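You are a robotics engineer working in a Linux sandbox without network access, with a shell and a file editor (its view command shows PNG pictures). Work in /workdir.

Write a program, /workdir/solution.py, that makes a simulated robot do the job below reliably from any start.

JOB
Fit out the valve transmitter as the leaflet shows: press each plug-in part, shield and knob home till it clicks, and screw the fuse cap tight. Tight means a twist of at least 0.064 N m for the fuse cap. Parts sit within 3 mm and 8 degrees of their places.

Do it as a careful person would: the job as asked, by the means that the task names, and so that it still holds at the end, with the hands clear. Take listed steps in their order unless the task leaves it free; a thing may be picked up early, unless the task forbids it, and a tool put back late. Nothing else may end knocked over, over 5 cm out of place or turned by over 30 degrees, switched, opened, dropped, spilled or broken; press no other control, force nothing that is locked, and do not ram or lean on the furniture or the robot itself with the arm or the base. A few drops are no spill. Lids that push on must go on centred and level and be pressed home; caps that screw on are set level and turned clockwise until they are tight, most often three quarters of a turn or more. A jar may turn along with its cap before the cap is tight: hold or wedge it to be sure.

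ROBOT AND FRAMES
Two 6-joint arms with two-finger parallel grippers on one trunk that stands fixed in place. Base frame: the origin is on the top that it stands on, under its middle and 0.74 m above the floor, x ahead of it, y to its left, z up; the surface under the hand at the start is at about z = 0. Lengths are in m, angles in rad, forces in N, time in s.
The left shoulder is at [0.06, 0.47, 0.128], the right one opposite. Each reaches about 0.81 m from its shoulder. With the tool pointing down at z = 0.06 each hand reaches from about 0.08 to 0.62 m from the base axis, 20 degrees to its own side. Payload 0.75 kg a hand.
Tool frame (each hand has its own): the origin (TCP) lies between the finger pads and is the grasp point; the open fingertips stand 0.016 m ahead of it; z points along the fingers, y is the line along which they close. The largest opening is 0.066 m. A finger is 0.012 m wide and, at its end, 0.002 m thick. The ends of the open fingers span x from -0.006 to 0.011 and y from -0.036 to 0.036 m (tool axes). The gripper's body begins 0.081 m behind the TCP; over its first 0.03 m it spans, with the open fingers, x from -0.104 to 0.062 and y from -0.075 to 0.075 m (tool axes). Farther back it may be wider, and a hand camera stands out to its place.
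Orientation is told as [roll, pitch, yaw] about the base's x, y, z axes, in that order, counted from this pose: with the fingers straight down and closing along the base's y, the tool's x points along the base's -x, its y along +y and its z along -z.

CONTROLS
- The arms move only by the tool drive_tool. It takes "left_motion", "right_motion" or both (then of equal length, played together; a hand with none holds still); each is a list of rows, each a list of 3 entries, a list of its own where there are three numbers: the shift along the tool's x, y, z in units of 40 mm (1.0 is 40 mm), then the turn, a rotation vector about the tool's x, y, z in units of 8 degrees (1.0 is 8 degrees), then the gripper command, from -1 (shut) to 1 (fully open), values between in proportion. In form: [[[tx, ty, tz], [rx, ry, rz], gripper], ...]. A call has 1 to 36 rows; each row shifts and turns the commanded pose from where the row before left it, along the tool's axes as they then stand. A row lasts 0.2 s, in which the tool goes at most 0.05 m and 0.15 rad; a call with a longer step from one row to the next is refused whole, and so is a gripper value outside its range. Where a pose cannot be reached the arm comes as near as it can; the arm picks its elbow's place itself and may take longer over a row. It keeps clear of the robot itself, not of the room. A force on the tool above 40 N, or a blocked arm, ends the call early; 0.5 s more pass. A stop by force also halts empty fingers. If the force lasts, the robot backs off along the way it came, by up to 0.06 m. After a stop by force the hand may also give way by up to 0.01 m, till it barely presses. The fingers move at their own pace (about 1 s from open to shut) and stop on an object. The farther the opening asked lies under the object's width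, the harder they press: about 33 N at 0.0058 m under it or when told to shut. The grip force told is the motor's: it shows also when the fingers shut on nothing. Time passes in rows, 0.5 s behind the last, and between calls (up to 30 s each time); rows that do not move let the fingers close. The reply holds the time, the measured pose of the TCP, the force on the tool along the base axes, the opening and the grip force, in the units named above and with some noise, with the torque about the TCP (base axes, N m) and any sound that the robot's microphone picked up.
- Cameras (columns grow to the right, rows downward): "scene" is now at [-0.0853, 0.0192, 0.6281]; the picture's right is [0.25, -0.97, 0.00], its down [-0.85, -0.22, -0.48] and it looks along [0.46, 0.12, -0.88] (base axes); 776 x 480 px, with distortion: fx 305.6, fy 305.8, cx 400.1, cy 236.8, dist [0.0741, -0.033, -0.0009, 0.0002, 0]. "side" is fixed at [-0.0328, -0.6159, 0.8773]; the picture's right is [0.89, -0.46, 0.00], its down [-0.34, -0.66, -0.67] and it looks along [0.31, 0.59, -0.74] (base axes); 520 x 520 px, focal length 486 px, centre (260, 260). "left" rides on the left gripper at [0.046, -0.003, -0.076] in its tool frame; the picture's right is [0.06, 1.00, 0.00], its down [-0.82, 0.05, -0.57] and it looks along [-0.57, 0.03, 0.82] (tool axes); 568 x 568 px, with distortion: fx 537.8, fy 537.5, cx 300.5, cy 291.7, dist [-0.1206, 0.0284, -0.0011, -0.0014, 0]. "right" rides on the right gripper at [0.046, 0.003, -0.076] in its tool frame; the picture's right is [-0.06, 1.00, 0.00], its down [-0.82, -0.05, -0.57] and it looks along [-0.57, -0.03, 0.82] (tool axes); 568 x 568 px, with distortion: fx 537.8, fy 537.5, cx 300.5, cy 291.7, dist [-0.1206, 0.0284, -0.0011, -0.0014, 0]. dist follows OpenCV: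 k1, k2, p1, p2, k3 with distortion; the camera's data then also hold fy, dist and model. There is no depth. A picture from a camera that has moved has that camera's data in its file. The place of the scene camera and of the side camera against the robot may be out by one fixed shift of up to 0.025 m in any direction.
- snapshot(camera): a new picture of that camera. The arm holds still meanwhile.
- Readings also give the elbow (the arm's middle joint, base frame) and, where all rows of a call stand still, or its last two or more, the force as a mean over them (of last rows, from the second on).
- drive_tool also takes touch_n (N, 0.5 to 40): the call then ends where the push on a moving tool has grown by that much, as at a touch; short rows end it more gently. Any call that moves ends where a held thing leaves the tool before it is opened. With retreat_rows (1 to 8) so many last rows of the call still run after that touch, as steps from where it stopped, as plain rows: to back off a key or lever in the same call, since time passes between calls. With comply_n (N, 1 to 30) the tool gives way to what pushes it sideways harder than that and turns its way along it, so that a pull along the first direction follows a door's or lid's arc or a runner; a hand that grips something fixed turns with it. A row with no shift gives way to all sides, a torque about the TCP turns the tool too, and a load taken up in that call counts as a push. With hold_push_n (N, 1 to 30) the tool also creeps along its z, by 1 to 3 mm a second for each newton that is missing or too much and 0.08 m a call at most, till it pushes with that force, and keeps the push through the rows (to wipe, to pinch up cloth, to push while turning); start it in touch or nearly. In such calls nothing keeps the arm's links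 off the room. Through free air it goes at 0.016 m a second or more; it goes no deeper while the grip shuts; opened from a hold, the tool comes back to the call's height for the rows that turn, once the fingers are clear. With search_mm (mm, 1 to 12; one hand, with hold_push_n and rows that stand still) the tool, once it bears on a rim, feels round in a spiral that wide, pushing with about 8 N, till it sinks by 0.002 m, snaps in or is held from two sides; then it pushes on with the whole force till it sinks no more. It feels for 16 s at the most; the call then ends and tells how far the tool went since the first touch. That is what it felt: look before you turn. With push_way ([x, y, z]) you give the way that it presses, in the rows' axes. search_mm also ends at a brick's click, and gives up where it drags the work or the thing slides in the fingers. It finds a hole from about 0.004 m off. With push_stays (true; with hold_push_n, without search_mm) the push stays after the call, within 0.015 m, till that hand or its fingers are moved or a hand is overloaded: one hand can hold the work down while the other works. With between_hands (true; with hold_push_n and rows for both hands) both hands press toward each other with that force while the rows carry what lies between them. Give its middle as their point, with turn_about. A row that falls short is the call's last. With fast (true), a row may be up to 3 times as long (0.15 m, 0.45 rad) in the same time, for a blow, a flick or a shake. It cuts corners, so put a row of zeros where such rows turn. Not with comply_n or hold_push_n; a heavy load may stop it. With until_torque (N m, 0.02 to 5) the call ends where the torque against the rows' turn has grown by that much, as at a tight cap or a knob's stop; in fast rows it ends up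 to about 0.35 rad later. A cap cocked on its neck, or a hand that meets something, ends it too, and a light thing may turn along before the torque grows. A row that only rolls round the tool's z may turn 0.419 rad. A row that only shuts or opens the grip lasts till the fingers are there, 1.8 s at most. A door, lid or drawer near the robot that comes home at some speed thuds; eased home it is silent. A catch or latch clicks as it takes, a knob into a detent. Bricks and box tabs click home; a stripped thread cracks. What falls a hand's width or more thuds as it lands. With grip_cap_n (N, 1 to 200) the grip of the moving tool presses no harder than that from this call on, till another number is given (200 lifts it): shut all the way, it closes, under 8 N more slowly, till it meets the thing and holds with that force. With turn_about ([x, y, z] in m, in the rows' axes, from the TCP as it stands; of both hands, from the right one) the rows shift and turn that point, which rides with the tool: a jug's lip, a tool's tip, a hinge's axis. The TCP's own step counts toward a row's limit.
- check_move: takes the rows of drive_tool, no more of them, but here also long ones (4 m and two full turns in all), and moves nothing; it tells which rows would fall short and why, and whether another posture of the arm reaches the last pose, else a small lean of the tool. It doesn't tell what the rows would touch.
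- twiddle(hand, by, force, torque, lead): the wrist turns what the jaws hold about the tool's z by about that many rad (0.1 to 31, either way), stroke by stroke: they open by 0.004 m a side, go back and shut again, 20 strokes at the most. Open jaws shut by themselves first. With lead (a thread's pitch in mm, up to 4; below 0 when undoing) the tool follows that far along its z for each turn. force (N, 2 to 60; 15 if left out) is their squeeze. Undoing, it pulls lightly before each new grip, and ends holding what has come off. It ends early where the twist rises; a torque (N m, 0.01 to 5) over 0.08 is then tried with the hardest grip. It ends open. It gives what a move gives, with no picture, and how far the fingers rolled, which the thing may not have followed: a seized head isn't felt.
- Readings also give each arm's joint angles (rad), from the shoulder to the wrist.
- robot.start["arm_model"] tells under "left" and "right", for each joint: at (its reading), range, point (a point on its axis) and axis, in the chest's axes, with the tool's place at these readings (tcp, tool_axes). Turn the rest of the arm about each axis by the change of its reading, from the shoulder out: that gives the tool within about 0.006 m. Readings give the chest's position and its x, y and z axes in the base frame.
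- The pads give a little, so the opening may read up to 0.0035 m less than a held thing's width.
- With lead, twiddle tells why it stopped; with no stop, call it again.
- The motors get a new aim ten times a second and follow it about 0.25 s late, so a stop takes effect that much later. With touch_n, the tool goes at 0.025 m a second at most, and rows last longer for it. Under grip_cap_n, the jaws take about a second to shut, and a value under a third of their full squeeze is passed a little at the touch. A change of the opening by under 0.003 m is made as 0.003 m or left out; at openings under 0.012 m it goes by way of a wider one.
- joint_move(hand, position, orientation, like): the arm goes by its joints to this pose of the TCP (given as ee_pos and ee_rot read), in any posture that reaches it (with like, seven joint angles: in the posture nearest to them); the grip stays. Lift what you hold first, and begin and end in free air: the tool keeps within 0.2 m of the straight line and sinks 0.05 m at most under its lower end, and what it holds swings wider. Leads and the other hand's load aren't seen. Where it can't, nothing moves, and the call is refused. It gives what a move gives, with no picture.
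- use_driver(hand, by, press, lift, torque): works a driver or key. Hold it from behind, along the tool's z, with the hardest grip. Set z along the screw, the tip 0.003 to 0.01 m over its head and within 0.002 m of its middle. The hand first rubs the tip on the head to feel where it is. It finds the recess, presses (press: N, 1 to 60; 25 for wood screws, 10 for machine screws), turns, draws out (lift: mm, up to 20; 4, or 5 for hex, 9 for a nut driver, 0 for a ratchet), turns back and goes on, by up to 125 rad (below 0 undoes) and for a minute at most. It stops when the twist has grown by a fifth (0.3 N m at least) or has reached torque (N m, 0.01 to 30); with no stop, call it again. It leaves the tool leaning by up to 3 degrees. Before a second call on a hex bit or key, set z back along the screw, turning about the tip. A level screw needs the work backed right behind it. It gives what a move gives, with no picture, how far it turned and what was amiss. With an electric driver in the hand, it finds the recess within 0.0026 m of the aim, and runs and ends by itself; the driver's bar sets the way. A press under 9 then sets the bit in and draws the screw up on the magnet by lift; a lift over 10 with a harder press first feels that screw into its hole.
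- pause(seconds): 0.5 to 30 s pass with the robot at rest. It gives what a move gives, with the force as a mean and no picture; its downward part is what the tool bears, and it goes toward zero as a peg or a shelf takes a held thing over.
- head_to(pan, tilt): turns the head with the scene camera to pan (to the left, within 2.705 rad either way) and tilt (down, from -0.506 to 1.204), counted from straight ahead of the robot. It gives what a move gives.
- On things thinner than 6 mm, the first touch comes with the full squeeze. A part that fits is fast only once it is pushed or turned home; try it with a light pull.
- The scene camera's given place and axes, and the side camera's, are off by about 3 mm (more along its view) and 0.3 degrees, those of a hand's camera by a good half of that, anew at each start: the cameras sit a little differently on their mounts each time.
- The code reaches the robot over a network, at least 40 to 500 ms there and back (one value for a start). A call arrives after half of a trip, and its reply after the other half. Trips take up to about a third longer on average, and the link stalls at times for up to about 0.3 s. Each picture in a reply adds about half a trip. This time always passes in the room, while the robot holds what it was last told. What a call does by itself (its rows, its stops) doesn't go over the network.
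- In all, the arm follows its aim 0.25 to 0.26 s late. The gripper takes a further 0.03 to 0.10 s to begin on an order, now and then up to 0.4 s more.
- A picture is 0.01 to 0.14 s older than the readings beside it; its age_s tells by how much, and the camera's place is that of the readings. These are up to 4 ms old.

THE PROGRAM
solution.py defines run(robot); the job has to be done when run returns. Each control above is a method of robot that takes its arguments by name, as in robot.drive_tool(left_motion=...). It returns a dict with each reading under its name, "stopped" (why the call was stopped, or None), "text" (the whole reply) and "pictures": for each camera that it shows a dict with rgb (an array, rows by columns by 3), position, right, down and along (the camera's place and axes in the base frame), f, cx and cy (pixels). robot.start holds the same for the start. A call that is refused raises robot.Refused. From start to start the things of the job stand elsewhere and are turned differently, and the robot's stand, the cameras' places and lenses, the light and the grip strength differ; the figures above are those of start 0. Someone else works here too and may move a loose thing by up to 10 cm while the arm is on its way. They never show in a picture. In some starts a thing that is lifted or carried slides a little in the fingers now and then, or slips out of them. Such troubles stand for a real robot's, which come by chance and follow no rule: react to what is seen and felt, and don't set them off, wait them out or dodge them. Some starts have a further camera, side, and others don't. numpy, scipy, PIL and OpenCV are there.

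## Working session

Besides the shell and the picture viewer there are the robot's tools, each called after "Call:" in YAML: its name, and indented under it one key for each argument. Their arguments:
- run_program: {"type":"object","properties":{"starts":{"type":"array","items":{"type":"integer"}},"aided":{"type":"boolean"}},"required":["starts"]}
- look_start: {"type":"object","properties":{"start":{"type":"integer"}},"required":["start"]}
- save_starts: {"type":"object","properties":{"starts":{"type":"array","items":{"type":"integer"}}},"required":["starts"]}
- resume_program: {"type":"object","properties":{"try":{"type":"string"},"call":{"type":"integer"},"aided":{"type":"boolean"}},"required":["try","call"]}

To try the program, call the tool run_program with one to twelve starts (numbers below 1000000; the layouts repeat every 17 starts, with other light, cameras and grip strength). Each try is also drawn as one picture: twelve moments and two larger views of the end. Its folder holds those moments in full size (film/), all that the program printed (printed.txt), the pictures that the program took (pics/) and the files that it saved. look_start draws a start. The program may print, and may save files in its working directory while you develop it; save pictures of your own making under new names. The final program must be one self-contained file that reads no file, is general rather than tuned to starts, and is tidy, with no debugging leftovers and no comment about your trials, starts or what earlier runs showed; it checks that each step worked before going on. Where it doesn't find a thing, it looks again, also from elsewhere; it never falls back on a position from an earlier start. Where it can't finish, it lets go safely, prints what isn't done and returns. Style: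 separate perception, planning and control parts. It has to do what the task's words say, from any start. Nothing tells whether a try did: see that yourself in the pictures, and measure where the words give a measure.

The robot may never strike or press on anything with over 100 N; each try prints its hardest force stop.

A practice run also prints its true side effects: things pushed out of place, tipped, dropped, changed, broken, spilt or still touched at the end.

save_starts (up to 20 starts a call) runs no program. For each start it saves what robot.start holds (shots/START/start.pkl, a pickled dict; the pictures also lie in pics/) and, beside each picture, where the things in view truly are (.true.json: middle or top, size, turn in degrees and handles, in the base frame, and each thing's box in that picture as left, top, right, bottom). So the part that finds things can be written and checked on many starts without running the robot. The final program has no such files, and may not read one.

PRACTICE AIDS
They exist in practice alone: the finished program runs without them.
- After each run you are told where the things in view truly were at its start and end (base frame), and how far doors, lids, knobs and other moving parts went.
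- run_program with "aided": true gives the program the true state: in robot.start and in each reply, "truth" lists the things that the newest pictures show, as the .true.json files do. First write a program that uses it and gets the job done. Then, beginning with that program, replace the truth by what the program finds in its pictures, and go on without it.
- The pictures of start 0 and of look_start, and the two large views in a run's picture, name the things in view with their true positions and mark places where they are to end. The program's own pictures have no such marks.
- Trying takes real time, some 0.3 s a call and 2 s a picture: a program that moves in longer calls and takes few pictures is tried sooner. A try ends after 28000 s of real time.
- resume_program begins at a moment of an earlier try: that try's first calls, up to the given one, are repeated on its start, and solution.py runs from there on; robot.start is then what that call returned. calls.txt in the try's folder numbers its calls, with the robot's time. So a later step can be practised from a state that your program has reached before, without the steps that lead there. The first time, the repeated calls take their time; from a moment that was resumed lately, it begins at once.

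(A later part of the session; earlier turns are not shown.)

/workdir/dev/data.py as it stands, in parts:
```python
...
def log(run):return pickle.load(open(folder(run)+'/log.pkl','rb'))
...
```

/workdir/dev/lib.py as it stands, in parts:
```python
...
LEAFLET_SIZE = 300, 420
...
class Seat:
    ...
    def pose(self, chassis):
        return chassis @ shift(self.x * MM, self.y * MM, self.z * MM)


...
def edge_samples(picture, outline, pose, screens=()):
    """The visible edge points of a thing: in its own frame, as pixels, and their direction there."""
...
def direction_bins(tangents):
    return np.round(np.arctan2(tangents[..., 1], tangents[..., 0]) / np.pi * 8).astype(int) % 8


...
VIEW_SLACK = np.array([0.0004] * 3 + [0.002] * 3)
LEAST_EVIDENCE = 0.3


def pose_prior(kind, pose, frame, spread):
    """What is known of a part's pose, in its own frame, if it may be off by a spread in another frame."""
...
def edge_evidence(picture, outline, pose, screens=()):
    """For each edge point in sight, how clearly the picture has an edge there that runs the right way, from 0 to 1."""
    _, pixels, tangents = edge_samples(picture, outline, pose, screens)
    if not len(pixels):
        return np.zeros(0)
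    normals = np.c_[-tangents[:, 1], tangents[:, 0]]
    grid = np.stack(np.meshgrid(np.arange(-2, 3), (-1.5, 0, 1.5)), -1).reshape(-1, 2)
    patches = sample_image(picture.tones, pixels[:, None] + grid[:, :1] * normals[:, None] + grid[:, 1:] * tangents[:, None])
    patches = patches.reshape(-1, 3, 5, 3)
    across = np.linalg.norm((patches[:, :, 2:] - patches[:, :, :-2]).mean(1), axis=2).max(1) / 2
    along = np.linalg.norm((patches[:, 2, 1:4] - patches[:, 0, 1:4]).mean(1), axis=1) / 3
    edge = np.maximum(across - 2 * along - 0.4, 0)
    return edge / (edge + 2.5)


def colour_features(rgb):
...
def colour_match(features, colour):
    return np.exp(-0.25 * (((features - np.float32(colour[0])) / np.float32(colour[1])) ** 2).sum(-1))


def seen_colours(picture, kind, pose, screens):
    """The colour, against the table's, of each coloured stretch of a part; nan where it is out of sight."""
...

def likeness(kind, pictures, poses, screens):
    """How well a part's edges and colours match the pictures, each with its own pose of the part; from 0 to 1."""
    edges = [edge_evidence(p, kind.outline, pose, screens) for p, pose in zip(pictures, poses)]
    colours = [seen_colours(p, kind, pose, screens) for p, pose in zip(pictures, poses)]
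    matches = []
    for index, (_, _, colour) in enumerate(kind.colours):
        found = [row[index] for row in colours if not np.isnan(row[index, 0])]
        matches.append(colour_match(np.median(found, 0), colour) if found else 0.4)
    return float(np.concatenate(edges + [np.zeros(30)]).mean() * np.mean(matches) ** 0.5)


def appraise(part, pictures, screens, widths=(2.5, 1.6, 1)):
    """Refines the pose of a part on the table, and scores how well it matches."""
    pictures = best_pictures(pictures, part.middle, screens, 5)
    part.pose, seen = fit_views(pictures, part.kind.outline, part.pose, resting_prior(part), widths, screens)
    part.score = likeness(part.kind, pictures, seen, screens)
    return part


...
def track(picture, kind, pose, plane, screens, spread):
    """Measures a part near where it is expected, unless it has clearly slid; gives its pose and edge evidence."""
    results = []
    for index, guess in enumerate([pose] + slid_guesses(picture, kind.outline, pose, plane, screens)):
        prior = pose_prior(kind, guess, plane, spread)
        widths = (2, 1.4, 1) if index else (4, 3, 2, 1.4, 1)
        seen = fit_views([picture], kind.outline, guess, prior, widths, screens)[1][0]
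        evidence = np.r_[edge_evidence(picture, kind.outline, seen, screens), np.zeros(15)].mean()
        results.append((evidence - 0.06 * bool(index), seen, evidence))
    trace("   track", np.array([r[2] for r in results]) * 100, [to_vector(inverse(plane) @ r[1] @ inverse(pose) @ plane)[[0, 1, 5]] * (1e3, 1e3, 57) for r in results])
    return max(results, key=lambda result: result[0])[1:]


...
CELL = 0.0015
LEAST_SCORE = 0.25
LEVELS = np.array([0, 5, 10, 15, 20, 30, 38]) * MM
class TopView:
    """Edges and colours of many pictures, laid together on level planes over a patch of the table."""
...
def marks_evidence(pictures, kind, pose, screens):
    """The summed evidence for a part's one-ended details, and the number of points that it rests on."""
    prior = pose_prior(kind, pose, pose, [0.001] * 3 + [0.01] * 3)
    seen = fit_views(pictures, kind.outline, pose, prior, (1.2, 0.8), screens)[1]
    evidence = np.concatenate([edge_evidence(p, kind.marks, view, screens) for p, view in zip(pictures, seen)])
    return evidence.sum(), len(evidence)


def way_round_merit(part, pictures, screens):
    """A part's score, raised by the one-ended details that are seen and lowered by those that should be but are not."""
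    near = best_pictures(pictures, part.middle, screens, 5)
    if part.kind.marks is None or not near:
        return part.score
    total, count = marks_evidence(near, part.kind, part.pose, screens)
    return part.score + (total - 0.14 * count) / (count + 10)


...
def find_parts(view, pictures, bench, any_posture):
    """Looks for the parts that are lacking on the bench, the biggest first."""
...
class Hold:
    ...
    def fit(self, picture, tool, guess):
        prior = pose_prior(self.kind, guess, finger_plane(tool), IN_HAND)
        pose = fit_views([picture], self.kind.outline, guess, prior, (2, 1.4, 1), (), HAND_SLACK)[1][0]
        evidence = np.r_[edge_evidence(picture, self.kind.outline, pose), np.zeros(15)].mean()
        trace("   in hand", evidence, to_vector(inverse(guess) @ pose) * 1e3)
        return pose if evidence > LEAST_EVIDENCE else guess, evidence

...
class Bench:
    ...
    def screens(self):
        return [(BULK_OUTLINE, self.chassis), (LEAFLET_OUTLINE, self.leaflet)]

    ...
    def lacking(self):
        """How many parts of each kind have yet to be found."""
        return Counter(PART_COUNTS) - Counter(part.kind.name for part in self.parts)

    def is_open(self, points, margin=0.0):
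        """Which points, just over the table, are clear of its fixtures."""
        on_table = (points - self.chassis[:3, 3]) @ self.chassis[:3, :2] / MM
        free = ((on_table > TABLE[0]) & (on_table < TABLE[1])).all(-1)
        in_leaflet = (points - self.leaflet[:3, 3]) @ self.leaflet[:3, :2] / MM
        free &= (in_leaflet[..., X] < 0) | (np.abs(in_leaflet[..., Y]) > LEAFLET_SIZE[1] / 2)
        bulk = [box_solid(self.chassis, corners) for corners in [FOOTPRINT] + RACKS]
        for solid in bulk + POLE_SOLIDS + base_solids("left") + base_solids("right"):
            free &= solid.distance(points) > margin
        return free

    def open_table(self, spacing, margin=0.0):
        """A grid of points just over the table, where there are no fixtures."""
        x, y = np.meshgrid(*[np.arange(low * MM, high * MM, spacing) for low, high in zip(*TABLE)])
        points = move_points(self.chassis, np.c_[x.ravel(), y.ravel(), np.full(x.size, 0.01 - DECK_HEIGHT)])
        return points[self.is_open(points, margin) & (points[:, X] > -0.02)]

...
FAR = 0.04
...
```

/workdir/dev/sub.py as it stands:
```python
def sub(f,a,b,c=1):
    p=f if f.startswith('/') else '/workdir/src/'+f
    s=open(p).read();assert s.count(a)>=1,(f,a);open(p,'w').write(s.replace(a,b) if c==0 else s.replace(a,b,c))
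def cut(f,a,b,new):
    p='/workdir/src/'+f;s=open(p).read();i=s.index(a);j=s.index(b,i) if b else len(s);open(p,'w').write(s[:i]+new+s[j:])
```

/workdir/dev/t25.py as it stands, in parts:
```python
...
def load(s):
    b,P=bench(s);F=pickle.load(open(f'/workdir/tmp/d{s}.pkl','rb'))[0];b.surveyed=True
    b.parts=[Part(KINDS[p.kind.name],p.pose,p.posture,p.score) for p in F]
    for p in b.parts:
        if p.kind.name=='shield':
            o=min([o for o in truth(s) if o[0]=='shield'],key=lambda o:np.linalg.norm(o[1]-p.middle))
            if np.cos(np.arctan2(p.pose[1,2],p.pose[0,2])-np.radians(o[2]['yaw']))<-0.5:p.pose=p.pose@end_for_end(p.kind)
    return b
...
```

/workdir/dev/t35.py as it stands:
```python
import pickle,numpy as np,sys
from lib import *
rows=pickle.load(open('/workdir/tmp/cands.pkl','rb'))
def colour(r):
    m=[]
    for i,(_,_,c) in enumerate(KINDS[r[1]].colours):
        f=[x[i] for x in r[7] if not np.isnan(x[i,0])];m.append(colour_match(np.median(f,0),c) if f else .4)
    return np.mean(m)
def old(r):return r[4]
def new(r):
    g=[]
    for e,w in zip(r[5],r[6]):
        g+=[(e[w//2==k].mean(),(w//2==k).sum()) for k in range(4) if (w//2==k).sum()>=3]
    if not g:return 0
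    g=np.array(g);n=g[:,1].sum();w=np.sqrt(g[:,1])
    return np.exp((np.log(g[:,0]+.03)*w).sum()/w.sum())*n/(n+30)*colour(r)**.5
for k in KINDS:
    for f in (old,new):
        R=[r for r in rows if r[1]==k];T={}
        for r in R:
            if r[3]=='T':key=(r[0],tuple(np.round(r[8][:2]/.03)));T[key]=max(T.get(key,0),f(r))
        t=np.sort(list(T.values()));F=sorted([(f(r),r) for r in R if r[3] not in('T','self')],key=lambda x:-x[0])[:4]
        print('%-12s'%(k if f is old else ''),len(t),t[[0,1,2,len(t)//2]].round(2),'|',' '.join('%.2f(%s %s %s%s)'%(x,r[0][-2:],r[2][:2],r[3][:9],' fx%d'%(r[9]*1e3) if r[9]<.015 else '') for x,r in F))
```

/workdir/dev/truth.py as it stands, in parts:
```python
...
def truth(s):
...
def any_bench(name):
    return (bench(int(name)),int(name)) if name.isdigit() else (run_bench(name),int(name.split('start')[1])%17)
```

```bash
cd /workdir; cat src/o_grasps.py; cat dev/t25.py; cat dev/t15.py; cat dev/t33.py dev/t34.py; cat dev/sub.py
```

```text
# ======================================================================
# Planning: how to hold a part
# ======================================================================

FINGER_CORNERS = np.array([(x, 0, z) for z, least, most, _ in FINGER for x in (least, most)])
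LEAST_GAP = 0.0008
LEAST_RISE = 0.036


def pad_points(step=0.001, border=0.0015):
    """Points on the part of a finger's face that can be relied on to hold."""
    heights = np.arange(FINGER[0, 0] - border, -0.012, -step)
    least, most = (np.interp(-heights, -FINGER[:, 0], FINGER[:, column]) for column in (1, 2))
    return np.array([(x, 0, z) for z, a, b in zip(heights, least, most) for x in np.arange(a + border, b - border, step)])


PAD = pad_points()


@dataclass
class Grasps:
    """Ways to hold a kind of part: tool poses in its frame, the width held and how badly each one holds."""
    poses: np.ndarray
    widths: np.ndarray
    costs: np.ndarray
    press_costs: np.ndarray     # how badly it suits pressing the part home


def hold_costs(kind, across, poses):
    """How badly the pads hold in each tool pose, and how far they are off the axis; across is the half width there."""
    bottom, top, _ = HOLDS[kind.name]
    pads = move_points(poses, PAD) / MM
    touch = (np.abs(pads[..., X]) < (1.0 if kind.is_round else across - 1)) & (pads[..., Z] > bottom) & (pads[..., Z] < top)
    count = touch.sum(1) + 1e-9
    centre = (pads * touch[..., None]).sum(1) / count[:, None]
    lever = (np.linalg.norm(pads - centre[:, None], axis=2) * touch).sum(1) / count
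    costs = 6 / np.clip(lever, 0.1, 4.5) + 0.02 * np.abs(centre[:, Z] - 0.6 * kind.height)
    return np.where(lever > 1.2, costs, np.inf), np.abs(centre[:, X])


@functools.cache
def grasps_of(name):
    """For each tilt of the tool and each height on the part, the best hold, and the best that spares a table under it."""
    kind, rows = KINDS[name], []
    heights = np.arange(-12, kind.height + 14, max(2.5, kind.height / 10))
    x, z = np.meshgrid(np.arange(-18, 18.1), heights)
    for way, width in enumerate(HOLDS[name][2][:1 if kind.half[X] == kind.half[Y] else 2]):
        for tilt in np.arange(-145, 146, 5) * DEG:
            poses = shift(x.ravel() * MM, 0, z.ravel() * MM) @ spin(Y, tilt) @ FINGERS_DOWN
            costs, off_axis = hold_costs(kind, kind.half[way], poses)
            merits = (costs + 0.25 * off_axis).reshape(x.shape)
            beyond = (-np.sign(tilt + 1e-9) * move_points(poses, FINGER_CORNERS)[..., X] / MM).max(1)
            sparing = np.where(beyond.reshape(x.shape) < kind.half[way] - 1.5, merits, np.inf)
            chosen = {row * x.shape[1] + table[row].argmin() for table in (merits, sparing)
                      for row in range(len(heights)) if table[row].min() < 5.5}
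            rows += [(spin(Z, way * np.pi / 2) @ poses[i], width * MM, costs[i] + 0.1 * off_axis[i],
                      0.15 * off_axis[i] + 0.3 * (tilt / (60 * DEG)) ** 2) for i in sorted(chosen)]
    return Grasps(*(np.array(column) for column in zip(*rows)))


def presses_of(kind):
    """Ways to set the fingertips on top of a part."""
    height, opening = PRESSES[kind.name]
    tilts = np.arange(-50, 51, 10) * DEG
    poses = spin(Y, tilts) @ FINGERS_DOWN
    tips = np.array([(0, 0, FINGER[0, 0]), (FINGER[0, 2], 0, FINGER[0, 0])])
    touching = np.where(tilts[:, None] == 0, tips.mean(0), tips[move_points(poses, tips)[..., Z].argmin(1)])
    costs = 2 * tilts ** 2
    return Grasps(shift(z=height * MM) @ poses @ shift(*-touching.T), np.full(len(tilts), opening * MM), costs, costs)


def like_turns(kind, finely=False):
    """The turns about its axis that leave a part looking the same."""
    count = (48 if finely else 24) if kind.is_round else 4 if kind.half[X] == kind.half[Y] else 2
    return spin(Z, np.arange(count) * 2 * np.pi / count)


@dataclass(eq=False)
class Place:
    """Somewhere that a part is, or may be put."""
    pose: np.ndarray
    posture: str
    lift: float = 0.0           # how far the part has to rise to be free
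    lowest: float = -1.0        # the least height on the part that the fingers may reach down to
    cost: float = 0.0
    slant: float = 0.1          # how far from level the fingers may close
    seat: Seat = None


@dataclass
class Stance:
    """An arm at a part: the part's pose, turned about its axis to suit, and how to come and go."""
    pose: np.ndarray
    opening: float
    rise: float


class Access:
    """For each grasp, what it costs one arm to be at a part in some place; hopeful until `check` is called."""

    def __init__(self, space, kind, place, grasps, setbacks=()):
        self.space, self.grasps, self.checked = space, grasps, False
        self.turned = place.pose @ like_turns(kind, place.posture == "lying")
        closing, pointing = (grasps.poses[:, :3, axis] @ self.turned[:, Z, :3].T for axis in (Y, Z))
        corners = move_points(grasps.poses, FINGER_CORNERS)
        usable = (np.abs(closing) < place.slant) & (pointing < 0.05) & (corners[..., Z].min(1) > place.lowest)[:, None]
        self.grasp, self.turn = np.nonzero(usable)
        tools = self.turned[self.turn] @ grasps.poses[self.grasp]
        top = max(solid.pose[Z, 3] + solid.extent[Z] for solid in part_solids(kind, place.pose))
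        tips = move_points(tools, FINGER_CORNERS[:6])[..., Z].min(1, initial=np.inf)
        self.rises = np.maximum(top - tips + 0.012, max(place.lift + 0.016, LEAST_RISE))
        self.q = space.kinematics.joints(tools)
        room = np.minimum(space.joint_room(self.q), space.joint_room(space.kinematics.joints(shift(z=self.rises) @ tools)))
        q = np.nan_to_num(self.q, nan=1.0)
        costs = 0.1 / np.maximum(room, 1e-3) + 8 * closing[usable] ** 2 + 0.15 * q[:, 3] ** 2 + 0.03 * q[:, 5] ** 2
        costs += 0.3 / np.maximum(q[:, 2] - 0.2, 0.05) ** 2
        for side, tool in setbacks:
            unlike = np.linalg.norm((tools - tool)[:, :3] * (3, 3, 3, 25), axis=(1, 2))
            costs += 5 * (side == space.side) * np.exp(-unlike ** 2)
        self.choices = np.where(room > 0.025, costs, np.inf)
        self.openings = np.zeros(len(costs))
        self.costs = self.least(self.choices + 0.6)

    def least(self, choices):
        costs = np.full(len(self.grasps.costs), np.inf)
        np.minimum.at(costs, self.grasp, choices)
        return costs

    def check(self, wanted=None):
        """Takes in how near the hand comes to other things; grasps that are not wanted are given up."""
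        left = np.isfinite(self.choices) & (True if wanted is None else wanted[self.grasp])
        tightness = np.full(len(left), np.inf)
        widths = self.grasps.widths[self.grasp]
        for width, (spare, penalty) in itertools.product(np.unique(widths), ((0.016, 0), (0.008, 1), (0.005, 3))):
            index = np.flatnonzero(left & (widths == width))
            gap, tip_gap = self.space.gaps(self.q[index], width + spare)
            cost = np.where((gap > LEAST_GAP) & (tip_gap > LEAST_GAP), penalty + 0.008 / np.maximum(gap, 1e-4), np.inf)
            self.openings[index[cost < tightness[index]]] = width + spare
            tightness[index] = np.minimum(tightness[index], cost)
            left[index] = (cost > penalty + 2.5) & (gap > -0.006) & (tip_gap > -0.003)
        self.choices = self.choices + tightness
        self.costs, self.checked = self.least(self.choices), True

    def stance(self, grasp):
        best = np.where(self.grasp == grasp, self.choices, np.inf).argmin()
        return Stance(self.turned[self.turn[best]], self.openings[best], self.rises[best])
from truth import *
import sys,time,copy
np.set_printoptions(precision=3,suppress=True,linewidth=200)
def load(s):
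    b,P=bench(s);F=pickle.load(open(f'/workdir/tmp/d{s}.pkl','rb'))[0];b.surveyed=True
    b.parts=[Part(KINDS[p.kind.name],p.pose,p.posture,p.score) for p in F]
    for p in b.parts:
        if p.kind.name=='shield':
            o=min([o for o in truth(s) if o[0]=='shield'],key=lambda o:np.linalg.norm(o[1]-p.middle))
            if np.cos(np.arctan2(p.pose[1,2],p.pose[0,2])-np.radians(o[2]['yaw']))<-0.5:p.pose=p.pose@end_for_end(p.kind)
    return b
def tau(g):return int(round(np.degrees(np.arctan2(np.hypot(g[0,0],g[1,0])*0+g[2,0],-g[2,2]))))
if __name__=='__main__':
  for s in map(int,sys.argv[1:]):
    b=load(s);pl=Planner(b);seats=leaflet_steps();t0=time.time();line=[];n=0;tries=0
    while seats:
        m=pl.next_move(seats);tries+=1
        if m is None or tries>7:
            ps=[p for p in b.loose_parts() if p.kind.name==seats[0].kind]
            line.append('\n   FAIL %s %s\n  '%(seats[0].kind,[((p.middle*1e3).round().tolist(),((p.middle-b.chassis[:3,3])*1e3).round().tolist()[:2],int(np.degrees(np.arctan2(p.pose[1,2],p.pose[0,2]))),round(pl.pick_cost(p),1)) for p in ps]))
            if ps:ps[0].pose,ps[0].posture=seats[0].pose(b.chassis),'fitted'
            seats.pop(0);tries=0;continue
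        n+=1;line.append('%s%s:%s%d%s(%.0f)'%('' if m.part.kind.name==seats[0].kind else '*',''.join(w[:3] for w in m.part.kind.name.split()),m.side[0],tau(m.grasp),'' if m.place.seat else '>'+m.place.posture[:4],m.cost))
        m.part.pose,m.part.posture=m.end.pose,m.place.posture
        if m.place.seat:seats.pop(0);tries=0
    print(s,n,'%.0fs'%(time.time()-t0),' '.join(line),flush=True)
from truth import *
from mont import *
import time,sys
np.set_printoptions(precision=2,suppress=True,linewidth=200)
def crop(part,P,sc,size=110):
    p=best_pictures(P,part.middle,sc,1)[0];u=p.project(part.middle);k=size/(1.3*(part.kind.height+20)*1e-3*538/np.linalg.norm(p.pose[:3,3]-part.middle))
    im=show(p);im=cv2.warpAffine(im,np.array([[k,0,size/2-k*u[0]],[0,k,size/2-k*u[1]]]),(size,size),flags=cv2.INTER_CUBIC)
    f=(p.project((part.pose@[0,0,-0.012,1])[:3])-u)*k+size/2;cv2.circle(im,tuple(f.astype(int)),3,(0,255,0),-1);return im
if __name__=='__main__':
  for s in map(int,sys.argv[1:]):
    b,P=bench(s);t=time.time();pts=b.open_table(0.02)
    tv=TopView(P,pts.min(0)[:2],pts.max(0)[:2],b.screens(),b.is_open);T=truth(s)
    F=find_parts(tv,P,b.screens(),PART_COUNTS,[],False);E=[]
    for c in F:
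        m=c.middle-c.pose[:3,2]*c.kind.pins/2e3;d=[m-o[1] for o in T if o[0]==c.kind.name]
        if d:E.append(min(d,key=np.linalg.norm)*1e3)
    E=np.array(E);med=np.median(E,0);F.sort(key=lambda c:list(KINDS).index(c.kind.name))
    print(s,len(F),'t %.0f'%(time.time()-t),'shift',med,'res',np.linalg.norm((E-med)[:,:2],axis=1).round(1),'\n   ',np.array([c.score for c in F]))
    pickle.dump((F,[crop(c,P,b.screens(),72) for c in F]),open(f'/workdir/tmp/d{s}.pkl','wb'))
from truth import *
import sys,time
for name in sys.argv[1:]:
    (b,P),s=any_bench(name);t=time.time();pts=b.open_table(0.02)
    tv=TopView(P,pts.min(0)[:2]-.02,pts.max(0)[:2]+.02,b.screens(),b.is_open);C=[]
    for kind in KINDS.values():
        for posture in postures_of(kind)[:2]:
            for c in tv.candidates(kind,posture,PART_COUNTS[kind.name]+(6 if posture==postures_of(kind)[0] else 2)):
                r=c.score;appraise(c,P,b.screens());C.append((kind.name,posture,c.pose,r,c.score))
    pickle.dump(C,open('/workdir/tmp/k%s.pkl'%name,'wb'));print(name,len(C),round(time.time()-t),flush=True)
from truth import *
import sys
NAMES_=['024_start7','024_start2','023_start1','023_start7']+[str(i) for i in range(17)]
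def labelled(name):
    (b,P),s=any_bench(name);C=pickle.load(open('/workdir/tmp/k%s.pkl'%name,'rb'))
    T=[(n,c) for n,c,_ in truth(s)];D=pickle.load(open(f'/workdir/tmp/d{s}.pkl','rb'))[0]
    T+=[(p.kind.name,p.middle) for p in D if p.kind.name in('knob','fuse cap') or not any(n==p.kind.name for n,_ in T)]
    out=[]
    for k,po,pose,r,sc in C:
        p=Part(KINDS[k],pose,po,sc);m=p.middle-pose[:3,2]*p.kind.pins/2e3
        d=[(np.linalg.norm((m-c)[:2]),n) for n,c in T];own=min([x for x,n in d if n==k],default=1)
        lab='T' if own<0.011 and po==postures_of(p.kind)[0] else 'self' if own<0.05 and min(d)[1]==k else 'on '+min(d)[1] if min(d)[0]<0.045 else 'free'
        out.append((p,lab))
    return b,P,out,T
if __name__=='__main__':
    rows=[]
    for name in NAMES_:
        b,P,L,T=labelled(name);sc=b.screens()
        for p,lab in L:
            if p.score<0.12 and lab!='T':continue
            pics=best_pictures(P,p.middle,sc,5);pose,seen=fit_views(pics,p.kind.outline,p.pose,resting_prior(p),(1,),sc)
            E=[edge_evidence(q,p.kind.outline,w,sc) for q,w in zip(pics,seen)];W=[direction_bins(edge_samples(q,p.kind.outline,w,sc)[2]) for q,w in zip(pics,seen)]
            col=[seen_colours(q,p.kind,w,sc) for q,w in zip(pics,seen)]
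            lf=(inverse(b.leaflet)@np.r_[p.middle,1])[:3]*1e3
            rows.append((name,p.kind.name,p.posture,lab,p.score,E,W,col,p.middle,min(s.distance(p.middle*(1,1,0.5)) for s in b.fixtures())))
    pickle.dump(rows,open('/workdir/tmp/cands.pkl','wb'))
def sub(f,a,b,c=1):
    p=f if f.startswith('/') else '/workdir/src/'+f
    s=open(p).read();assert s.count(a)>=1,(f,a);open(p,'w').write(s.replace(a,b) if c==0 else s.replace(a,b,c))
def cut(f,a,b,new):
    p='/workdir/src/'+f;s=open(p).read();i=s.index(a);j=s.index(b,i) if b else len(s);open(p,'w').write(s[:i]+new+s[j:])
```

```bash
cd /workdir/dev; export OMP_NUM_THREADS=1 OPENBLAS_NUM_THREADS=1; python t35.py; cat truth.py; cat ../src/d_chassis.py | head -70
```

```text
coil         27 [0.14 0.16 0.28 0.58] | 
             27 [0.14 0.15 0.18 0.56] | 
output valve 46 [0.2  0.24 0.31 0.53] | 0.23(3 ly on shield) 0.22(14 ly on shield) 0.20(5 ly on shield) 0.19(4 ly on shield)
             46 [0.17 0.24 0.29 0.54] | 0.21(3 ly on shield) 0.20(14 ly on shield) 0.18(5 ly on shield) 0.17(5 ly on shield)
cooler       42 [0.4  0.42 0.42 0.55] | 0.43(t7 ly on shield) 0.43(5 ly on shield) 0.42(1 ly on shield) 0.42(2 ly on shield)
             42 [0.41 0.41 0.43 0.56] | 0.37(5 ly on shield) 0.34(7 ly on shield) 0.33(15 ly on shield) 0.33(t7 ly on shield)
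small valve  69 [0.25 0.3  0.31 0.44] | 0.32(10 ly on output) 0.32(2 ly on output) 0.31(12 ly on output) 0.29(16 ly on output)
             69 [0.25 0.25 0.26 0.44] | 0.31(10 st on relay) 0.29(10 ly on output) 0.28(t7 st on cooler) 0.27(5 st on shield)
shield       76 [0.28 0.37 0.37 0.71] | 0.23(t7 st on cooler)
             76 [0.2  0.2  0.2  0.71] | 0.21(t7 st on cooler)
relay        22 [0.29 0.5  0.52 0.63] | 0.39(4 ly on shield) 0.38(4 ly on shield) 0.38(2 ly on shield) 0.38(t7 ly on shield)
             22 [0.25 0.5  0.52 0.64] | 0.39(10 st on shield) 0.35(10 ly on shield) 0.34(6 st on shield) 0.34(4 ly on shield)
fuse         21 [0.34 0.35 0.36 0.41] | 0.41(t1 st free) 0.37(9 ly on shield) 0.37(15 st on cooler) 0.37(t7 st on output)
             21 [0.33 0.37 0.37 0.45] | 0.38(t1 st free) 0.33(5 st on shield) 0.33(13 st on output) 0.30(12 st free)
fuse cap     25 [0.23 0.24 0.29 0.6 ] | 0.33(0 st on red cr) 0.31(10 ly on red cr) 0.30(0 ly on red cr) 0.30(10 st on red cr)
             25 [0.22 0.26 0.28 0.61] | 0.34(10 st on red cr) 0.32(0 st on red cr) 0.28(12 st on red cr) 0.28(10 ly on red cr)
knob         47 [0.18 0.18 0.19 0.67] | 0.32(7 ly free fx11) 0.31(0 st on cooler) 0.30(7 ly free fx11) 0.28(6 ly on yellow)
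             47 [0.13 0.18 0.19 0.68] | 0.28(0 st on cooler) 0.27(12 st on cooler) 0.26(9 st on cooler) 0.26(11 st on cooler)
red crystal  22 [0.21 0.52 0.53 0.63] | 0.30(6 ly on fuse c) 0.29(0 ly on fuse c) 0.28(t7 ly on fuse c) 0.28(15 ly on fuse c)
             22 [0.16 0.46 0.52 0.65] | 0.28(12 ly on fuse c) 0.27(t7 ly on fuse c) 0.26(t1 ly on fuse c) 0.26(0 ly on fuse c)
yellow crystal 25 [0.15 0.28 0.3  0.6 ] | 0.18(t2 ly free fx12) 0.17(5 ly free fx12) 0.17(0 ly free fx11) 0.17(2 ly free fx12)
             25 [0.09 0.2  0.2  0.58] | 0.10(t1 ly on output) 0.09(5 ly free fx12) 0.09(0 ly free fx13) 0.09(15 ly free fx12)
blue crystal 26 [0.15 0.22 0.23 0.65] | 0.26(14 ly on small ) 0.25(t1 ly on small ) 0.24(10 ly on small ) 0.24(6 ly on small )
             26 [0.09 0.14 0.14 0.65] | 0.24(14 ly on small ) 0.21(0 ly on small ) 0.20(15 ly on small ) 0.19(t1 ly on small )
from data import *
import json
RUNS={0:(13,0),1:(12,1),2:(13,2),**{s:(14,s) for s in(3,5,6,7,8)},**{s:(17,s) for s in(4,9,10,11,12,13,14,15,16)}}
def survey(s):return pickle.load(open('/workdir/tmp/c%d_%d.pkl'%RUNS[s],'rb'))
NAMES={'anode cooler':'cooler','cartridge fuse':'fuse','tank coil':'coil','antenna relay':'relay','valve shield':'shield'}
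def truth(s):
    out=[]
    for f in sorted(glob.glob(f'/workdir/shots/{s%17}/pics/*.true.json')):
        d=json.load(open(f));d=d if isinstance(d,list) else d.get('things',d)
        for t in d:
            if 'centre' not in t:continue
            n=NAMES.get(t['name'],t['name']);c=np.array(t['centre'])
            if not any(n==o[0] and np.linalg.norm(c-o[1])<0.004 for o in out):out.append((n,c,t))
    return out
def bench(s):
    cal,P=survey(s);b=Bench();b.calibration=cal;h=P[0];anchor_head_picture(h,cal.chassis);b.leaflet=find_leaflet(h,cal.chassis)
    P=[p for p in P if p.side]
    for p in P:b.note_table_colour(p)
    return b,P
def run_bench(run):
    import pics
    cal,d=pics.state(run);b=Bench();b.calibration=cal;b.leaflet=d['leaflet'];P=[]
    last=pickle.load(open('/workdir/runs/%s/state0.pkl'%run,'rb'))['call']
    for n,f in pics.files(run).items():
        s=f.split('_')[-1][:-4]
        if n>last or s not in SIDES:continue
        j=json.load(open(f[:-3]+'json'));j['rgb']=cv2.imread(f)[...,::-1].copy()
        p=Picture(j,s,NOMINAL[s].joints(camera_pose(j)@inverse(cal.given_mounts[s])),0.066);cal.place(p);b.note_table_colour(p);P.append(p)
    return b,P
def any_bench(name):
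    return (bench(int(name)),int(name)) if name.isdigit() else (run_bench(name),int(name.split('start')[1])%17)


# ======================================================================
# The transmitter, in mm: x to the back, y to the left, z up from its top
# ======================================================================

DECK_HEIGHT = 0.051
CHAMFER = 1.45
BODY = (-94.8, -149.9, -44.3), (94.8, 149.9, 0)
FOOTPRINT = (-94.8, -149.9, -50), BODY[1]
TRANSFORMER = (29.7, 63, -2), (74.8, 136.6, 60)
TRANSFORMER_BELLS = (18.3, 72.8, 10), (86.3, 126.8, 50)
# x, y, outer radius, inner radius, height
COIL_SOCKET = (56, -114, 18.85, 15.35, 17)
OUTPUT_SOCKETS = [(56, y, 20.55, 16.7, 19) for y in (-48, 18)]
SMALL_SOCKETS = [(-6, y, 13.5, 10.85, 16) for y in (18, -40, -98)]
FUSE_HOLDER = (-12, 124, 8.9, 5.5, 21.9)
SHAFTS = [(-64, y, 3, 0, 15) for y in (-50, -112)]
ROUND_SOCKETS = [COIL_SOCKET, *OUTPUT_SOCKETS, *SMALL_SOCKETS, FUSE_HOLDER]
# x, y, inner half sizes along x and y, wall, height
RELAY_SOCKET = (-12, 72, 14.35, 14.35, 3.05, 12.8)
CRYSTAL_SOCKETS = {colour: (-62, y, 4.85, 9.85, 3.1, 10) for colour, y in (("red", 118), ("yellow", 68), ("blue", 18))}
SQUARE_SOCKETS = [RELAY_SOCKET, *CRYSTAL_SOCKETS.values()]


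def chassis_outline():
    outline = Outline()
    outline.block(*BODY, 3, 8)
    outline.block(*TRANSFORMER, 4.7, 5.5)
    outline.box(*TRANSFORMER_BELLS)
    for x, y, outer, inner, height in ROUND_SOCKETS:
        for z, radius in ((height, outer), (height - CHAMFER, inner), (0, outer), (0, inner)):
            outline.circle(x, y, z, radius, int(1.7 * outer))
        outline.flank(x, y, (outer, 0), (outer, height), 3)
        outline.tube(x, y, 0, height - CHAMFER, inner, outer)
        outline.tube(x, y, 0, height, inner + CHAMFER, outer)
    for x, y, half_x, half_y, wall, height in SQUARE_SOCKETS:
        for z, grown in ((height, wall), (height - CHAMFER, 0), (0, wall), (0, 0)):
            outline.rectangle(x, y, z, half_x + grown, half_y + grown)
        left, right, back, front = y + half_y + wall, y - half_y - wall, x + half_x + wall, x - half_x - wall
        for thickness, top in ((wall, height - CHAMFER), (wall - CHAMFER, height)):
            outline.box((front, right, 0), (front + thickness, left, top))
            outline.box((back - thickness, right, 0), (back, left, top))
            outline.box((front, right, 0), (back, right + thickness, top))
            outline.box((front, left - thickness, 0), (back, left, top))
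    for x, y, radius, _, height in SHAFTS:
        outline.circle(x, y, height, radius, 8)
        outline.flank(x, y, (radius, 3), (radius, height), 3)
        outline.tube(x, y, 0, height, 0, radius)
    return outline


CHASSIS_OUTLINE = chassis_outline()

# What stands round the transmitter, in the same frame: corners of boxes.
RACKS = [((-72, 180, -50), (72, 330, -28.5)), ((-87, -360, -50), (17, -180, -33))]
# The racks' holes for each kind of part: x, y, height of the rim.
RACK_FLOOR = -44.5
RACK_HOLES = {"coil": [(-36, 293, -28.5)], "output valve": [(36, 219, -28.5), (36, 293, -28.5)],
              "relay": [(-36, 219, -28.5)], "small valve": [(-5, y, -33) for y in (-215, -270, -325)],
              "fuse": [(-65, -342, -33)]}
RACK_HOLES |= {colour + " crystal": [(-65, y, -33) for y in (-204, -252, -300)] for colour in CRYSTAL_SOCKETS}
WALLS = [((-700, 610, -50), (700, 900, 900)), ((395, -900, -50), (700, 900, 900))]
TABLE = (-390, -600), (380, 600)
# The leaflet's frame lies at the middle of its lower edge, x up the sheet.
LEAFLET_SIZE = 300, 420
LEAFLET_LEAN = 60 * DEG


def box_solid(frame, corners):
```

```bash
cd /workdir; grep -h "examine\|before grasp" runs/02[3-7]*/out.txt | cut -c1-60 | head -70 | paste - - ; cat src/n_views.py
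```

```text
   before grasp 0.534 0.427 [ 0.5 -0.1 -0.3 -0.5  1.2 -0. ]	   before grasp 0.652 0.497 [-0.8 -0.3 -0.9 -1.8  4.3 -0. ]
   before grasp 0.625 0.48 [  0.5  -3.2   0.7 -37.9  -2.4  -	   before grasp 0.507 0.275 [  0.8  -1.6   0.9   2.7 -14.   
   before grasp 0.647 0.515 [-0.5  0.2  0.3  0.1  0.1  0. ]	   before grasp 0.55 0.469 [ 0.9 -0.3 -0.   1.5 -1.1 -0. ]
   before grasp 0.417 0.359 [ 1.2  0.3 -0.3 13.3 -4.8  0. ]	   before grasp 0.438 0.375 [ 0.9  0.1 -0.1 10.  -3.5  0. ]
   before grasp 0.424 0.363 [ 0.7  0.6 -0.6 10.4 -4.2 -0. ]	   before grasp 0.551 0.47 [ 0.6  0.2 -2.  -0.  -3.1  0. ]
   before grasp 0.522 0.446 [ 0.2  0.2 -2.   6.7 -2.4 -0. ]	   before grasp 0.543 0.474 [ 0.1  0.4 -0.5  5.1  0.6 -0. ]
   before grasp 0.45 0.368 [-0.1 -0.1  0.7  4.4  1.3 -0. ]	   before grasp 0.567 0.444 [ 0.1 -0.8 -0.3 -5.5  0.4  0. ]
   before grasp 0.612 0.444 [ 0.1 -0.3 -0.4 -5.4 -0.5  0. ]	   before grasp 0.607 0.451 [-0.9 -0.2  0.6  2.9 -4.7  0. ]
   before grasp 0.498 0.297 [ 0.2 -0.4 -1.3 -3.6 -1.2  0. ]	   before grasp 0.542 0.455 [ 0.6  0.4 -0.  -0.8 -1.6  0. ]
   before grasp 0.657 0.561 [ 0.2  0.1  0.4  0.7 -1.3  0. ]	   before grasp 0.33 0.269 [-0.1 -0.   0.1  0.2  0.4  0. ]
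   before grasp 0.536 0.441 [ 0.4 -0.5 -1.7 -8.6 -1.9  0. ]	   before grasp 0.459 0.406 [ 0.   0.1 -0.7  2.6 -0.7 -0. ]
   before grasp 0.512 0.451 [ 0.3 -0.2 -0.8  5.8 -2.5  0. ]	   before grasp 0.518 0.401 [ 1.   0.2 -0.2  8.   3.9  0.2]
   before grasp 0.609 0.425 [ 0.7 -0.2 -1.4 -3.1 -2.3 -0. ]	   before grasp 0.599 0.409 [-0.9  0.5 -0.4 -3.9  3.1  0.2]
   before grasp 0.476 0.41 [ 0.1 -0.   0.1 -0.6 -1.4 -0. ]	   before grasp 0.55 0.448 [ 0.3 -0.2  0.2  0.2 -1.2 -0. ]
   before grasp 0.485 0.418 [ 0.1  0.3  0.5  0.6 -0.8  0. ]	   before grasp 0.417 0.371 [ 0.4  0.  -1.8  4.1  0.7  0. ]
   before grasp 0.484 0.418 [-0.1  0.4  4.   3.4  0.2  0. ]	   before grasp 0.555 0.45 [-0.4  0.8 -0.4  4.8  1.2 -0. ]
   before grasp 0.518 0.45 [ 0.1 -1.3 -1.4  3.9 -1.8  0. ]	   before grasp 0.615 0.494 [ 0.2  0.7  0.1 -7.4 -1.2  0. ]
   before grasp 0.554 0.49 [ 0.3  0.6 -0.5  6.3 -1.3 -0. ]	   before grasp 0.765 0.644 [ 0.6  0.5 -0.1  1.6 -0.6 -0. ]
   before grasp 0.758 0.644 [ 0.2  0.4 -0.1  2.3 -0.2  0. ]	   before grasp 0.665 0.567 [ -0.2   0.7  -0.4 -11.    1.3  
   before grasp 0.677 0.553 [ 0.2 -0.2 -0.6  0.6  0.6 -0. ]	   before grasp 0.657 0.373 [-0.1  0.1 -0.   0.5 -0.3  0. ]
   before grasp 0.654 0.562 [ 0.2 -0.3 -0.9 -0.   1.7 -0. ]	   before grasp 0.468 0.405 [0.2 0.4 0.1 3.2 0.7 0. ]
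   before grasp 0.563 0.443 [ 0.7 -0.4 -0.2 -0.7 -2.8  0. ]	   before grasp 0.551 0.383 [ 0.6 -0.1  0.1 -3.1 -0.9  0. ]
   before grasp 0.508 0.302 [  0.6   6.    1.4   8.7 -13.7  	   before grasp 0.509 0.302 [-0.   0.2 -0.3 -0.  -7.3  0. ]
   before grasp 0.503 0.286 [ 2.7 -0.9 -1.3 -4.7 -7.1 -0. ]	   before grasp 0.51 0.426 [ 1.1 -0.3  0.1 -0.9 -2.1 -0. ]
   before grasp 0.653 0.553 [-0.4 -0.1  0.3 -0.1 -1.3 -0. ]	   before grasp 0.56 0.462 [ 0.4 -0.3 -1.4  2.1 -1.6  0. ]
   before grasp 0.462 0.407 [ 0.1  0.6 -1.1  6.1 -0.4 -0. ]	   before grasp 0.446 0.344 [-0.2 -0.4 -0.1 -6.6  0.1 -0. ]
   before grasp 0.706 0.604 [ 0.9  0.  -1.   1.2 -4.8  0. ]	   before grasp 0.711 0.46 [-0.1  0.  -0.3 -0.7  1.8  0. ]
   before grasp 0.595 0.308 [-0.3 -0.3  1.7  1.8 -0.5 -0. ]	   before grasp 0.742 0.45 [-0.2  0.1 -1.7 -0.7 -1.7  0.7]
   before grasp 0.263 0.183 [  5.9   2.1  -0.   -0.8  -2.1 4	   before grasp 0.284 0.135 [-1.3  1.3  0.   0.2 -0.3  0. ]
   before grasp 0.301 0.167 [-0.6  1.6  0.1 -0.1 -0.1  0.1]	   before grasp 0.169 0.067 [ 0.8 -0.4  0.1  0.1  0.  -0. ]
   before grasp 0.311 0.152 [-1.5  0.1  0.   0.3 -0.2  0. ]	   before grasp 0.363 0.267 [-0.6 -0.8  0.  -2.3  0.3 -0. ]
   before grasp 0.248 0.199 [-1.4  0.8 -0.1 -5.2  1.1 -0. ]	   before grasp 0.284 0.2 [  6.3   1.8  -0.2  -0.7  -1.1 488
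   before grasp 0.357 0.237 [-0.2  0.8  0.  -2.6 -0.   0. ]	   before grasp 0.191 0.116 [   7.8   -6.8   -0.1   -0.5    
   before grasp 0.308 0.23 [-0.7 -0.3 -0.  -3.3  0.2 -0. ]	   before grasp 0.298 0.22 [-1.4 -0.1 -0.  -2.  -0.1  0. ]
   before grasp 0.135 0.054 [ 0.2  1.7  0.1 -0.2 -0.1  0.1]	   before grasp 0.414 0.224 [ 0.3  1.7  0.2 -0.7 -0.   0. ]


# ======================================================================
# Planning: where to look from
# ======================================================================

def camera_ring(target, distances, tilts, bearings=12, rolls=12):
    """Camera poses that look at a target from above and from all round."""
    grid = np.meshgrid(distances, np.array(tilts) * DEG, np.arange(bearings) * 2 * np.pi / bearings,
                       np.arange(rolls) * 2 * np.pi / rolls)
    distance, tilt, bearing, roll = (column.ravel() for column in grid)
    cameras = shift(*target) @ spin(Z, bearing) @ spin(Y, tilt) @ shift(z=distance) @ spin(X, np.pi) @ spin(Z, roll)
    return cameras[(tilt > 0) | (bearing == 0)]


def reachable_views(space, mount, cameras):
    """Those cameras that the arm can safely take up, and its postures for them."""
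    q = space.kinematics.joints(cameras @ inverse(mount))
    usable = space.joint_room(q) > 0.04
    usable[usable] = space.clearance(q[usable], FULL_OPENING) > 0.015
    return cameras[usable], q[usable]


def nearest_first(start, postures):
    """The postures in an order that makes for a short tour."""
    left, tour = list(postures), []
    while left:
        start = left.pop(int(np.argmin([joint_distance(start, q) for q in left])))
        tour.append(start)
    return tour


def calibration_views(space, mount, chassis, count, taken):
    """Views of the chassis in postures that differ as much as may be."""
    rings = [camera_ring((chassis @ (0, y, 0, 1))[:3], (0.2, 0.26), (15, 35, 50)) for y in (-0.04, 0.04)]
    postures = reachable_views(space, mount, np.concatenate(rings))[1]
    chosen = list(taken)
    for _ in range(min(count, len(postures))):
        unlike = np.linalg.norm((postures[:, None] - chosen) * (2, 1, 1, 1, 1, 0.7), axis=2).min(1)
        chosen.append(postures[unlike.argmax()])
    return chosen[len(taken):]


def in_sight(picture, cameras, points, screens):
    """For each camera pose, which points it would show well; the picture lends its lens and finger mask."""
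    seen = move_points(inverse(cameras), points)
    pixels = picture.pixels(seen)
    shows = seen[..., Z] > 0.05
    for step in ((0, 0), (-22, 0), (22, 0), (0, 22), (0, -22)):
        shows &= picture.shows(pixels + step)
    eyes = cameras[:, :3, 3]
    shows &= unit(eyes[:, None] - points)[..., Z] > np.cos(42 * DEG)
    for row, eye in zip(shows, eyes):
        row[row] = ~screened(points[row], eye, screens, 6 * MM)
    return shows


def covering_views(views, sights, wanted, least_gain):
    """Picks views, (camera, item) pairs, until each point is in sight as often as wanted, as far as that goes."""
    wanted, sights, chosen = wanted.copy(), sights.copy(), []
    eyes = np.array([camera[:3, 3] for camera, _ in views])
    while len(views):
        gain = sights @ np.maximum(wanted, 0) ** 2
        best = gain.argmax()
        if gain[best] < least_gain:
            break
        chosen.append(views[best][1])
        wanted -= sights[best]
        sights[np.linalg.norm(eyes - eyes[best], axis=1) < 0.07] &= ~sights[best]
    return chosen


def close_view(spaces, mounts, point, direction, screens, postures):
    """The side and posture for a close look at a point, as nearly as may be from a direction; None if there is none."""
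    cameras = camera_ring(point, (0.13, 0.18), (10, 25, 40, 55), 16)
    facing = unit(cameras[:, :3, 3] - point) @ direction
    cameras = cameras[facing > 0.3]
    eyes = np.unique(cameras[:, :3, 3].round(6), axis=0)
    hidden = np.array([eye for eye in eyes if screened(point[None], eye, screens, 0.004)[0]]).reshape(-1, 3)
    cameras = cameras[np.linalg.norm(cameras[:, None, :3, 3] - hidden, axis=2).min(1, initial=1) > 0.001]
    options = []
    for space in spaces:
        for camera, q in zip(*reachable_views(space, mounts[space.side], cameras)):
            ray = camera[:3, 3] - point
            merit = unit(ray) @ direction - 2 * np.linalg.norm(ray) - 0.03 * joint_distance(q, postures[space.side])
            options.append((merit, space.side, q))
    return max(options, key=lambda option: option[0])[1:] if options else None


def view_before_grasp(space, mount, tool, rise, point, least_opening):
    """A posture near a grasp from which the hand's camera sees a point, and the opening to have there; or None."""
    steps = [(rise, 0), (rise, 0.03), (0.02, 0.04), (0.02, 0.07), (0.005, 0.06), (rise + 0.03, 0.05)]
    tools = np.array([shift(z=up) @ tool @ shift(z=-back) for up, back in steps])
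    seen = unit(move_points(inverse(tools @ mount), point[None])[:, 0])
    q = space.kinematics.joints(tools)
    for least_facing, opening in itertools.product(np.cos([17 * DEG, 25 * DEG]), (FULL_OPENING, least_opening)):
        usable = (seen[:, Z] > least_facing) & (space.joint_room(q) > 0.02) & (space.clearance(q, opening) > 0.006)
        if usable.any():
            return q[usable.argmax()], opening
    return None
```

```bash
cd /workdir; cat > tmp/e1.py <<'EOF'
import sys;sys.path.insert(0,'/workdir/dev')
from sub import *
sub('i_detect.py','''    """For each edge point in sight, how clearly the picture has an edge there that runs the right way, from 0 to 1."""
    _, pixels, tangents = edge_samples(picture, outline, pose, screens)
    if not len(pixels):
        return np.zeros(0)
''','''    """For each edge point in sight, how clearly the picture has a like edge there, from 0 to 1; and its direction."""
    _, pixels, tangents = edge_samples(picture, outline, pose, screens)
    if not len(pixels):
        return np.zeros(0), np.zeros(0, int)
''')
sub('i_detect.py','''    return edge / (edge + 2.5)

''','''    return edge / (edge + 2.5), direction_bins(tangents)


def mean_evidence(picture, outline, pose, screens=()):
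    return np.r_[edge_evidence(picture, outline, pose, screens)[0], np.zeros(15)].mean()

''')
cut('i_detect.py','def likeness','def appraise','''def outline_match(kind, pictures, poses, screens):
    """How well a part's edges are borne out, with those of every direction in every picture having their say."""
    found = [edge_evidence(picture, kind.outline, pose, screens) for picture, pose in zip(pictures, poses)]
    groups = [evidence[ways // 2 == way] for evidence, ways in found for way in range(4) if (ways // 2 == way).sum() >= 3]
    if not groups:
        return 0.0
    counts = np.array([len(group) for group in groups])
    level = np.exp(np.average(np.log([group.mean() + 0.03 for group in groups]), weights=np.sqrt(counts)))
    return level * counts.sum() / (counts.sum() + 30)


def likeness(kind, pictures, poses, screens):
    """How well a part matches the pictures, each with its own pose of the part; about 1 for a part in plain view."""
    colours = [seen_colours(picture, kind, pose, screens) for picture, pose in zip(pictures, poses)]
    matches = []
    for index, (_, _, colour) in enumerate(kind.colours):
        found = [row[index] for row in colours if not np.isnan(row[index, 0])]
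        matches.append(colour_match(np.median(found, 0), colour) if found else 0.4)
    return float(outline_match(kind, pictures, poses, screens) * np.mean(matches) ** 0.5 / FAINTNESS.get(kind.name, 0.62))


''')
sub('i_detect.py','LEAST_EVIDENCE = 0.3\n','''LEAST_EVIDENCE = 0.3
# How well the kinds match at best whose edges are faint.
FAINTNESS = {"coil": 0.56, "output valve": 0.54, "cooler": 0.56, "small valve": 0.44, "fuse": 0.45}
''')
sub('i_detect.py','FAINTNESS','USUAL_MATCH',0)
sub('i_detect.py','# How well the kinds match at best whose edges are faint.','# How well the kinds with faint edges match as a rule.')
sub('i_detect.py','evidence = np.r_[edge_evidence(picture, kind.outline, seen, screens), np.zeros(15)].mean()','evidence = mean_evidence(picture, kind.outline, seen, screens)')
sub('j_hold.py','evidence = np.r_[edge_evidence(picture, self.kind.outline, pose), np.zeros(15)].mean()','evidence = mean_evidence(picture, self.kind.outline, pose)')
sub('i_detect.py','edge_evidence(p, kind.marks, view, screens) for','edge_evidence(p, kind.marks, view, screens)[0] for')
sub('i_detect.py','LEAST_SCORE = 0.25','LEAST_SCORE, SURE_SCORE = 0.48, 0.75')
sub('i_detect.py','''    if part.kind.marks is None or not near:
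        return part.score
''','''    if part.kind.marks is None or not near:
        return part.score / 2
''')
sub('i_detect.py','return part.score + (total','return part.score / 2 + (total')
sub('k_bench.py','''free &= (in_leaflet[..., X] < 0) | (np.abs(in_leaflet[..., Y]) > LEAFLET_SIZE[1] / 2)''','''free &= (in_leaflet[..., X] < -5) | (np.abs(in_leaflet[..., Y]) > LEAFLET_SIZE[1] / 2 + 10)''')
EOF
python tmp/e1.py; python dev/build.py dev/job.py; cat > dev/t15.py <<'EOF'
from truth import *
import time,sys
np.set_printoptions(precision=2,suppress=True,linewidth=200)
for name in sys.argv[1:]:
    (b,P),s=any_bench(name);t=time.time();pts=b.open_table(0.02)
    tv=TopView(P,pts.min(0)[:2]-.02,pts.max(0)[:2]+.02,b.screens(),b.is_open);T=truth(s)
    for ap in (False,True):b.parts+=find_parts(tv,P,b,ap)
    D=pickle.load(open(f'/workdir/tmp/d{s}.pkl','rb'))[0];out=[]
    for c in b.parts:
        o=min([d for d in D if d.kind.name==c.kind.name],key=lambda d:np.linalg.norm(d.middle-c.middle),default=None)
        e=1e3*np.linalg.norm((o.middle-c.middle)[:2]) if o else 999;flip=o is not None and o.pose[:3,2]@c.pose[:3,2]<0.5
        if e>9 or flip and c.kind.name!='shield' or c.score<SURE_SCORE:out.append('%s %s s%.2f c%.2f%s%s'%(c.kind.name,c.posture[:2],c.score,c.certainty,' FAR%d %s'%(e,(c.middle*1e3).round()) if e>9 else '',' FLIP'*flip))
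    print(name,len(b.parts),dict(b.lacking()),'%.0fs'%(time.time()-t),'unsure',sum(c.certainty<.2 for c in b.parts),out,flush=True)
    pickle.dump([(p.kind.name,p.pose,p.posture,p.score,p.certainty) for p in b.parts],open('/workdir/tmp/f%s.pkl'%name,'wb'))
EOF
cd dev; export OMP_NUM_THREADS=1 OPENBLAS_NUM_THREADS=1; grep -n "def trace" -A6 lib.py | head -12; (python t15.py 024_start7 024_start2 0 1 2 3 4 5 6 7 > ../tmp/o1.txt 2>&1 & python t15.py 023_start1 8 9 10 11 12 13 14 15 16 > ../tmp/o2.txt 2>&1; wait); cat ../tmp/o1.txt ../tmp/o2.txt | grep -v "way round"
```

```text
2986:def trace(*a):
2987-    if VERBOSE:
2988-        with np.printoptions(precision=1,suppress=True,linewidth=250):print(*[round(float(x),3) if isinstance(x,(float,np.floating)) else x for x in a])
Traceback (most recent call last):
  File "/workdir/dev/t15.py", line 12, in <module>
    if e>9 or flip and c.kind.name!='shield' or c.score<SURE_SCORE:out.append('%s %s s%.2f c%.2f%s%s'%(c.kind.name,c.posture[:2],c.score,c.certainty,' FAR%d %s'%(e,(c.middle*1e3).round()) if e>9 else '',' FLIP'*flip))
                                                                                                                                                                                                           ~~~~~~~^~~~~
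TypeError: can't multiply sequence by non-int of type 'numpy.bool'
023_start1 19 {} 21s unsure 4 []
8 19 {} 18s unsure 7 []
9 19 {} 17s unsure 6 []
10 19 {} 19s unsure 6 []
11 19 {} 17s unsure 3 []
Traceback (most recent call last):
  File "/workdir/dev/t15.py", line 12, in <module>
    if e>9 or flip and c.kind.name!='shield' or c.score<SURE_SCORE:out.append('%s %s s%.2f c%.2f%s%s'%(c.kind.name,c.posture[:2],c.score,c.certainty,' FAR%d %s'%(e,(c.middle*1e3).round()) if e>9 else '',' FLIP'*flip))
                                                                                                                                                                                                           ~~~~~~~^~~~~
TypeError: can't multiply sequence by non-int of type 'numpy.bool'
```

```bash
cd /workdir/dev; export OMP_NUM_THREADS=1 OPENBLAS_NUM_THREADS=1; sed -i "s/' FLIP'\*flip/' FLIP'*bool(flip)/" t15.py; (python t15.py 024_start7 024_start2 0 1 2 3 4 5  > ../tmp/o1.txt 2>&1 & python t15.py 6 7 12 13 14 15 16 > ../tmp/o2.txt 2>&1; wait); cat ../tmp/o1.txt ../tmp/o2.txt | grep -v "way round"
```

```text
024_start7 19 {} 16s unsure 6 ['cooler st s0.73 c1.00']
024_start2 19 {} 16s unsure 4 []
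0 19 {} 15s unsure 5 ['shield ly s0.70 c0.00 FLIP']
1 19 {} 13s unsure 3 ['yellow crystal ly s0.51 c0.21']
2 19 {} 16s unsure 4 []
3 19 {} 16s unsure 5 []
4 19 {} 16s unsure 5 ['shield ly s0.72 c0.00', 'cooler st s0.73 c1.00']
5 19 {} 17s unsure 4 ['cooler st s0.99 c1.00 FAR225 [129. 149.  10.]']
6 19 {} 16s unsure 8 []
7 19 {} 16s unsure 5 []
12 19 {} 16s unsure 7 ['output valve ly s0.71 c0.20']
13 19 {} 16s unsure 5 []
14 19 {} 15s unsure 5 []
15 19 {} 17s unsure 7 ['fuse st s0.97 c1.00 FAR999 [ 418. -328.   19.]']
16 19 {} 17s unsure 7 []
```

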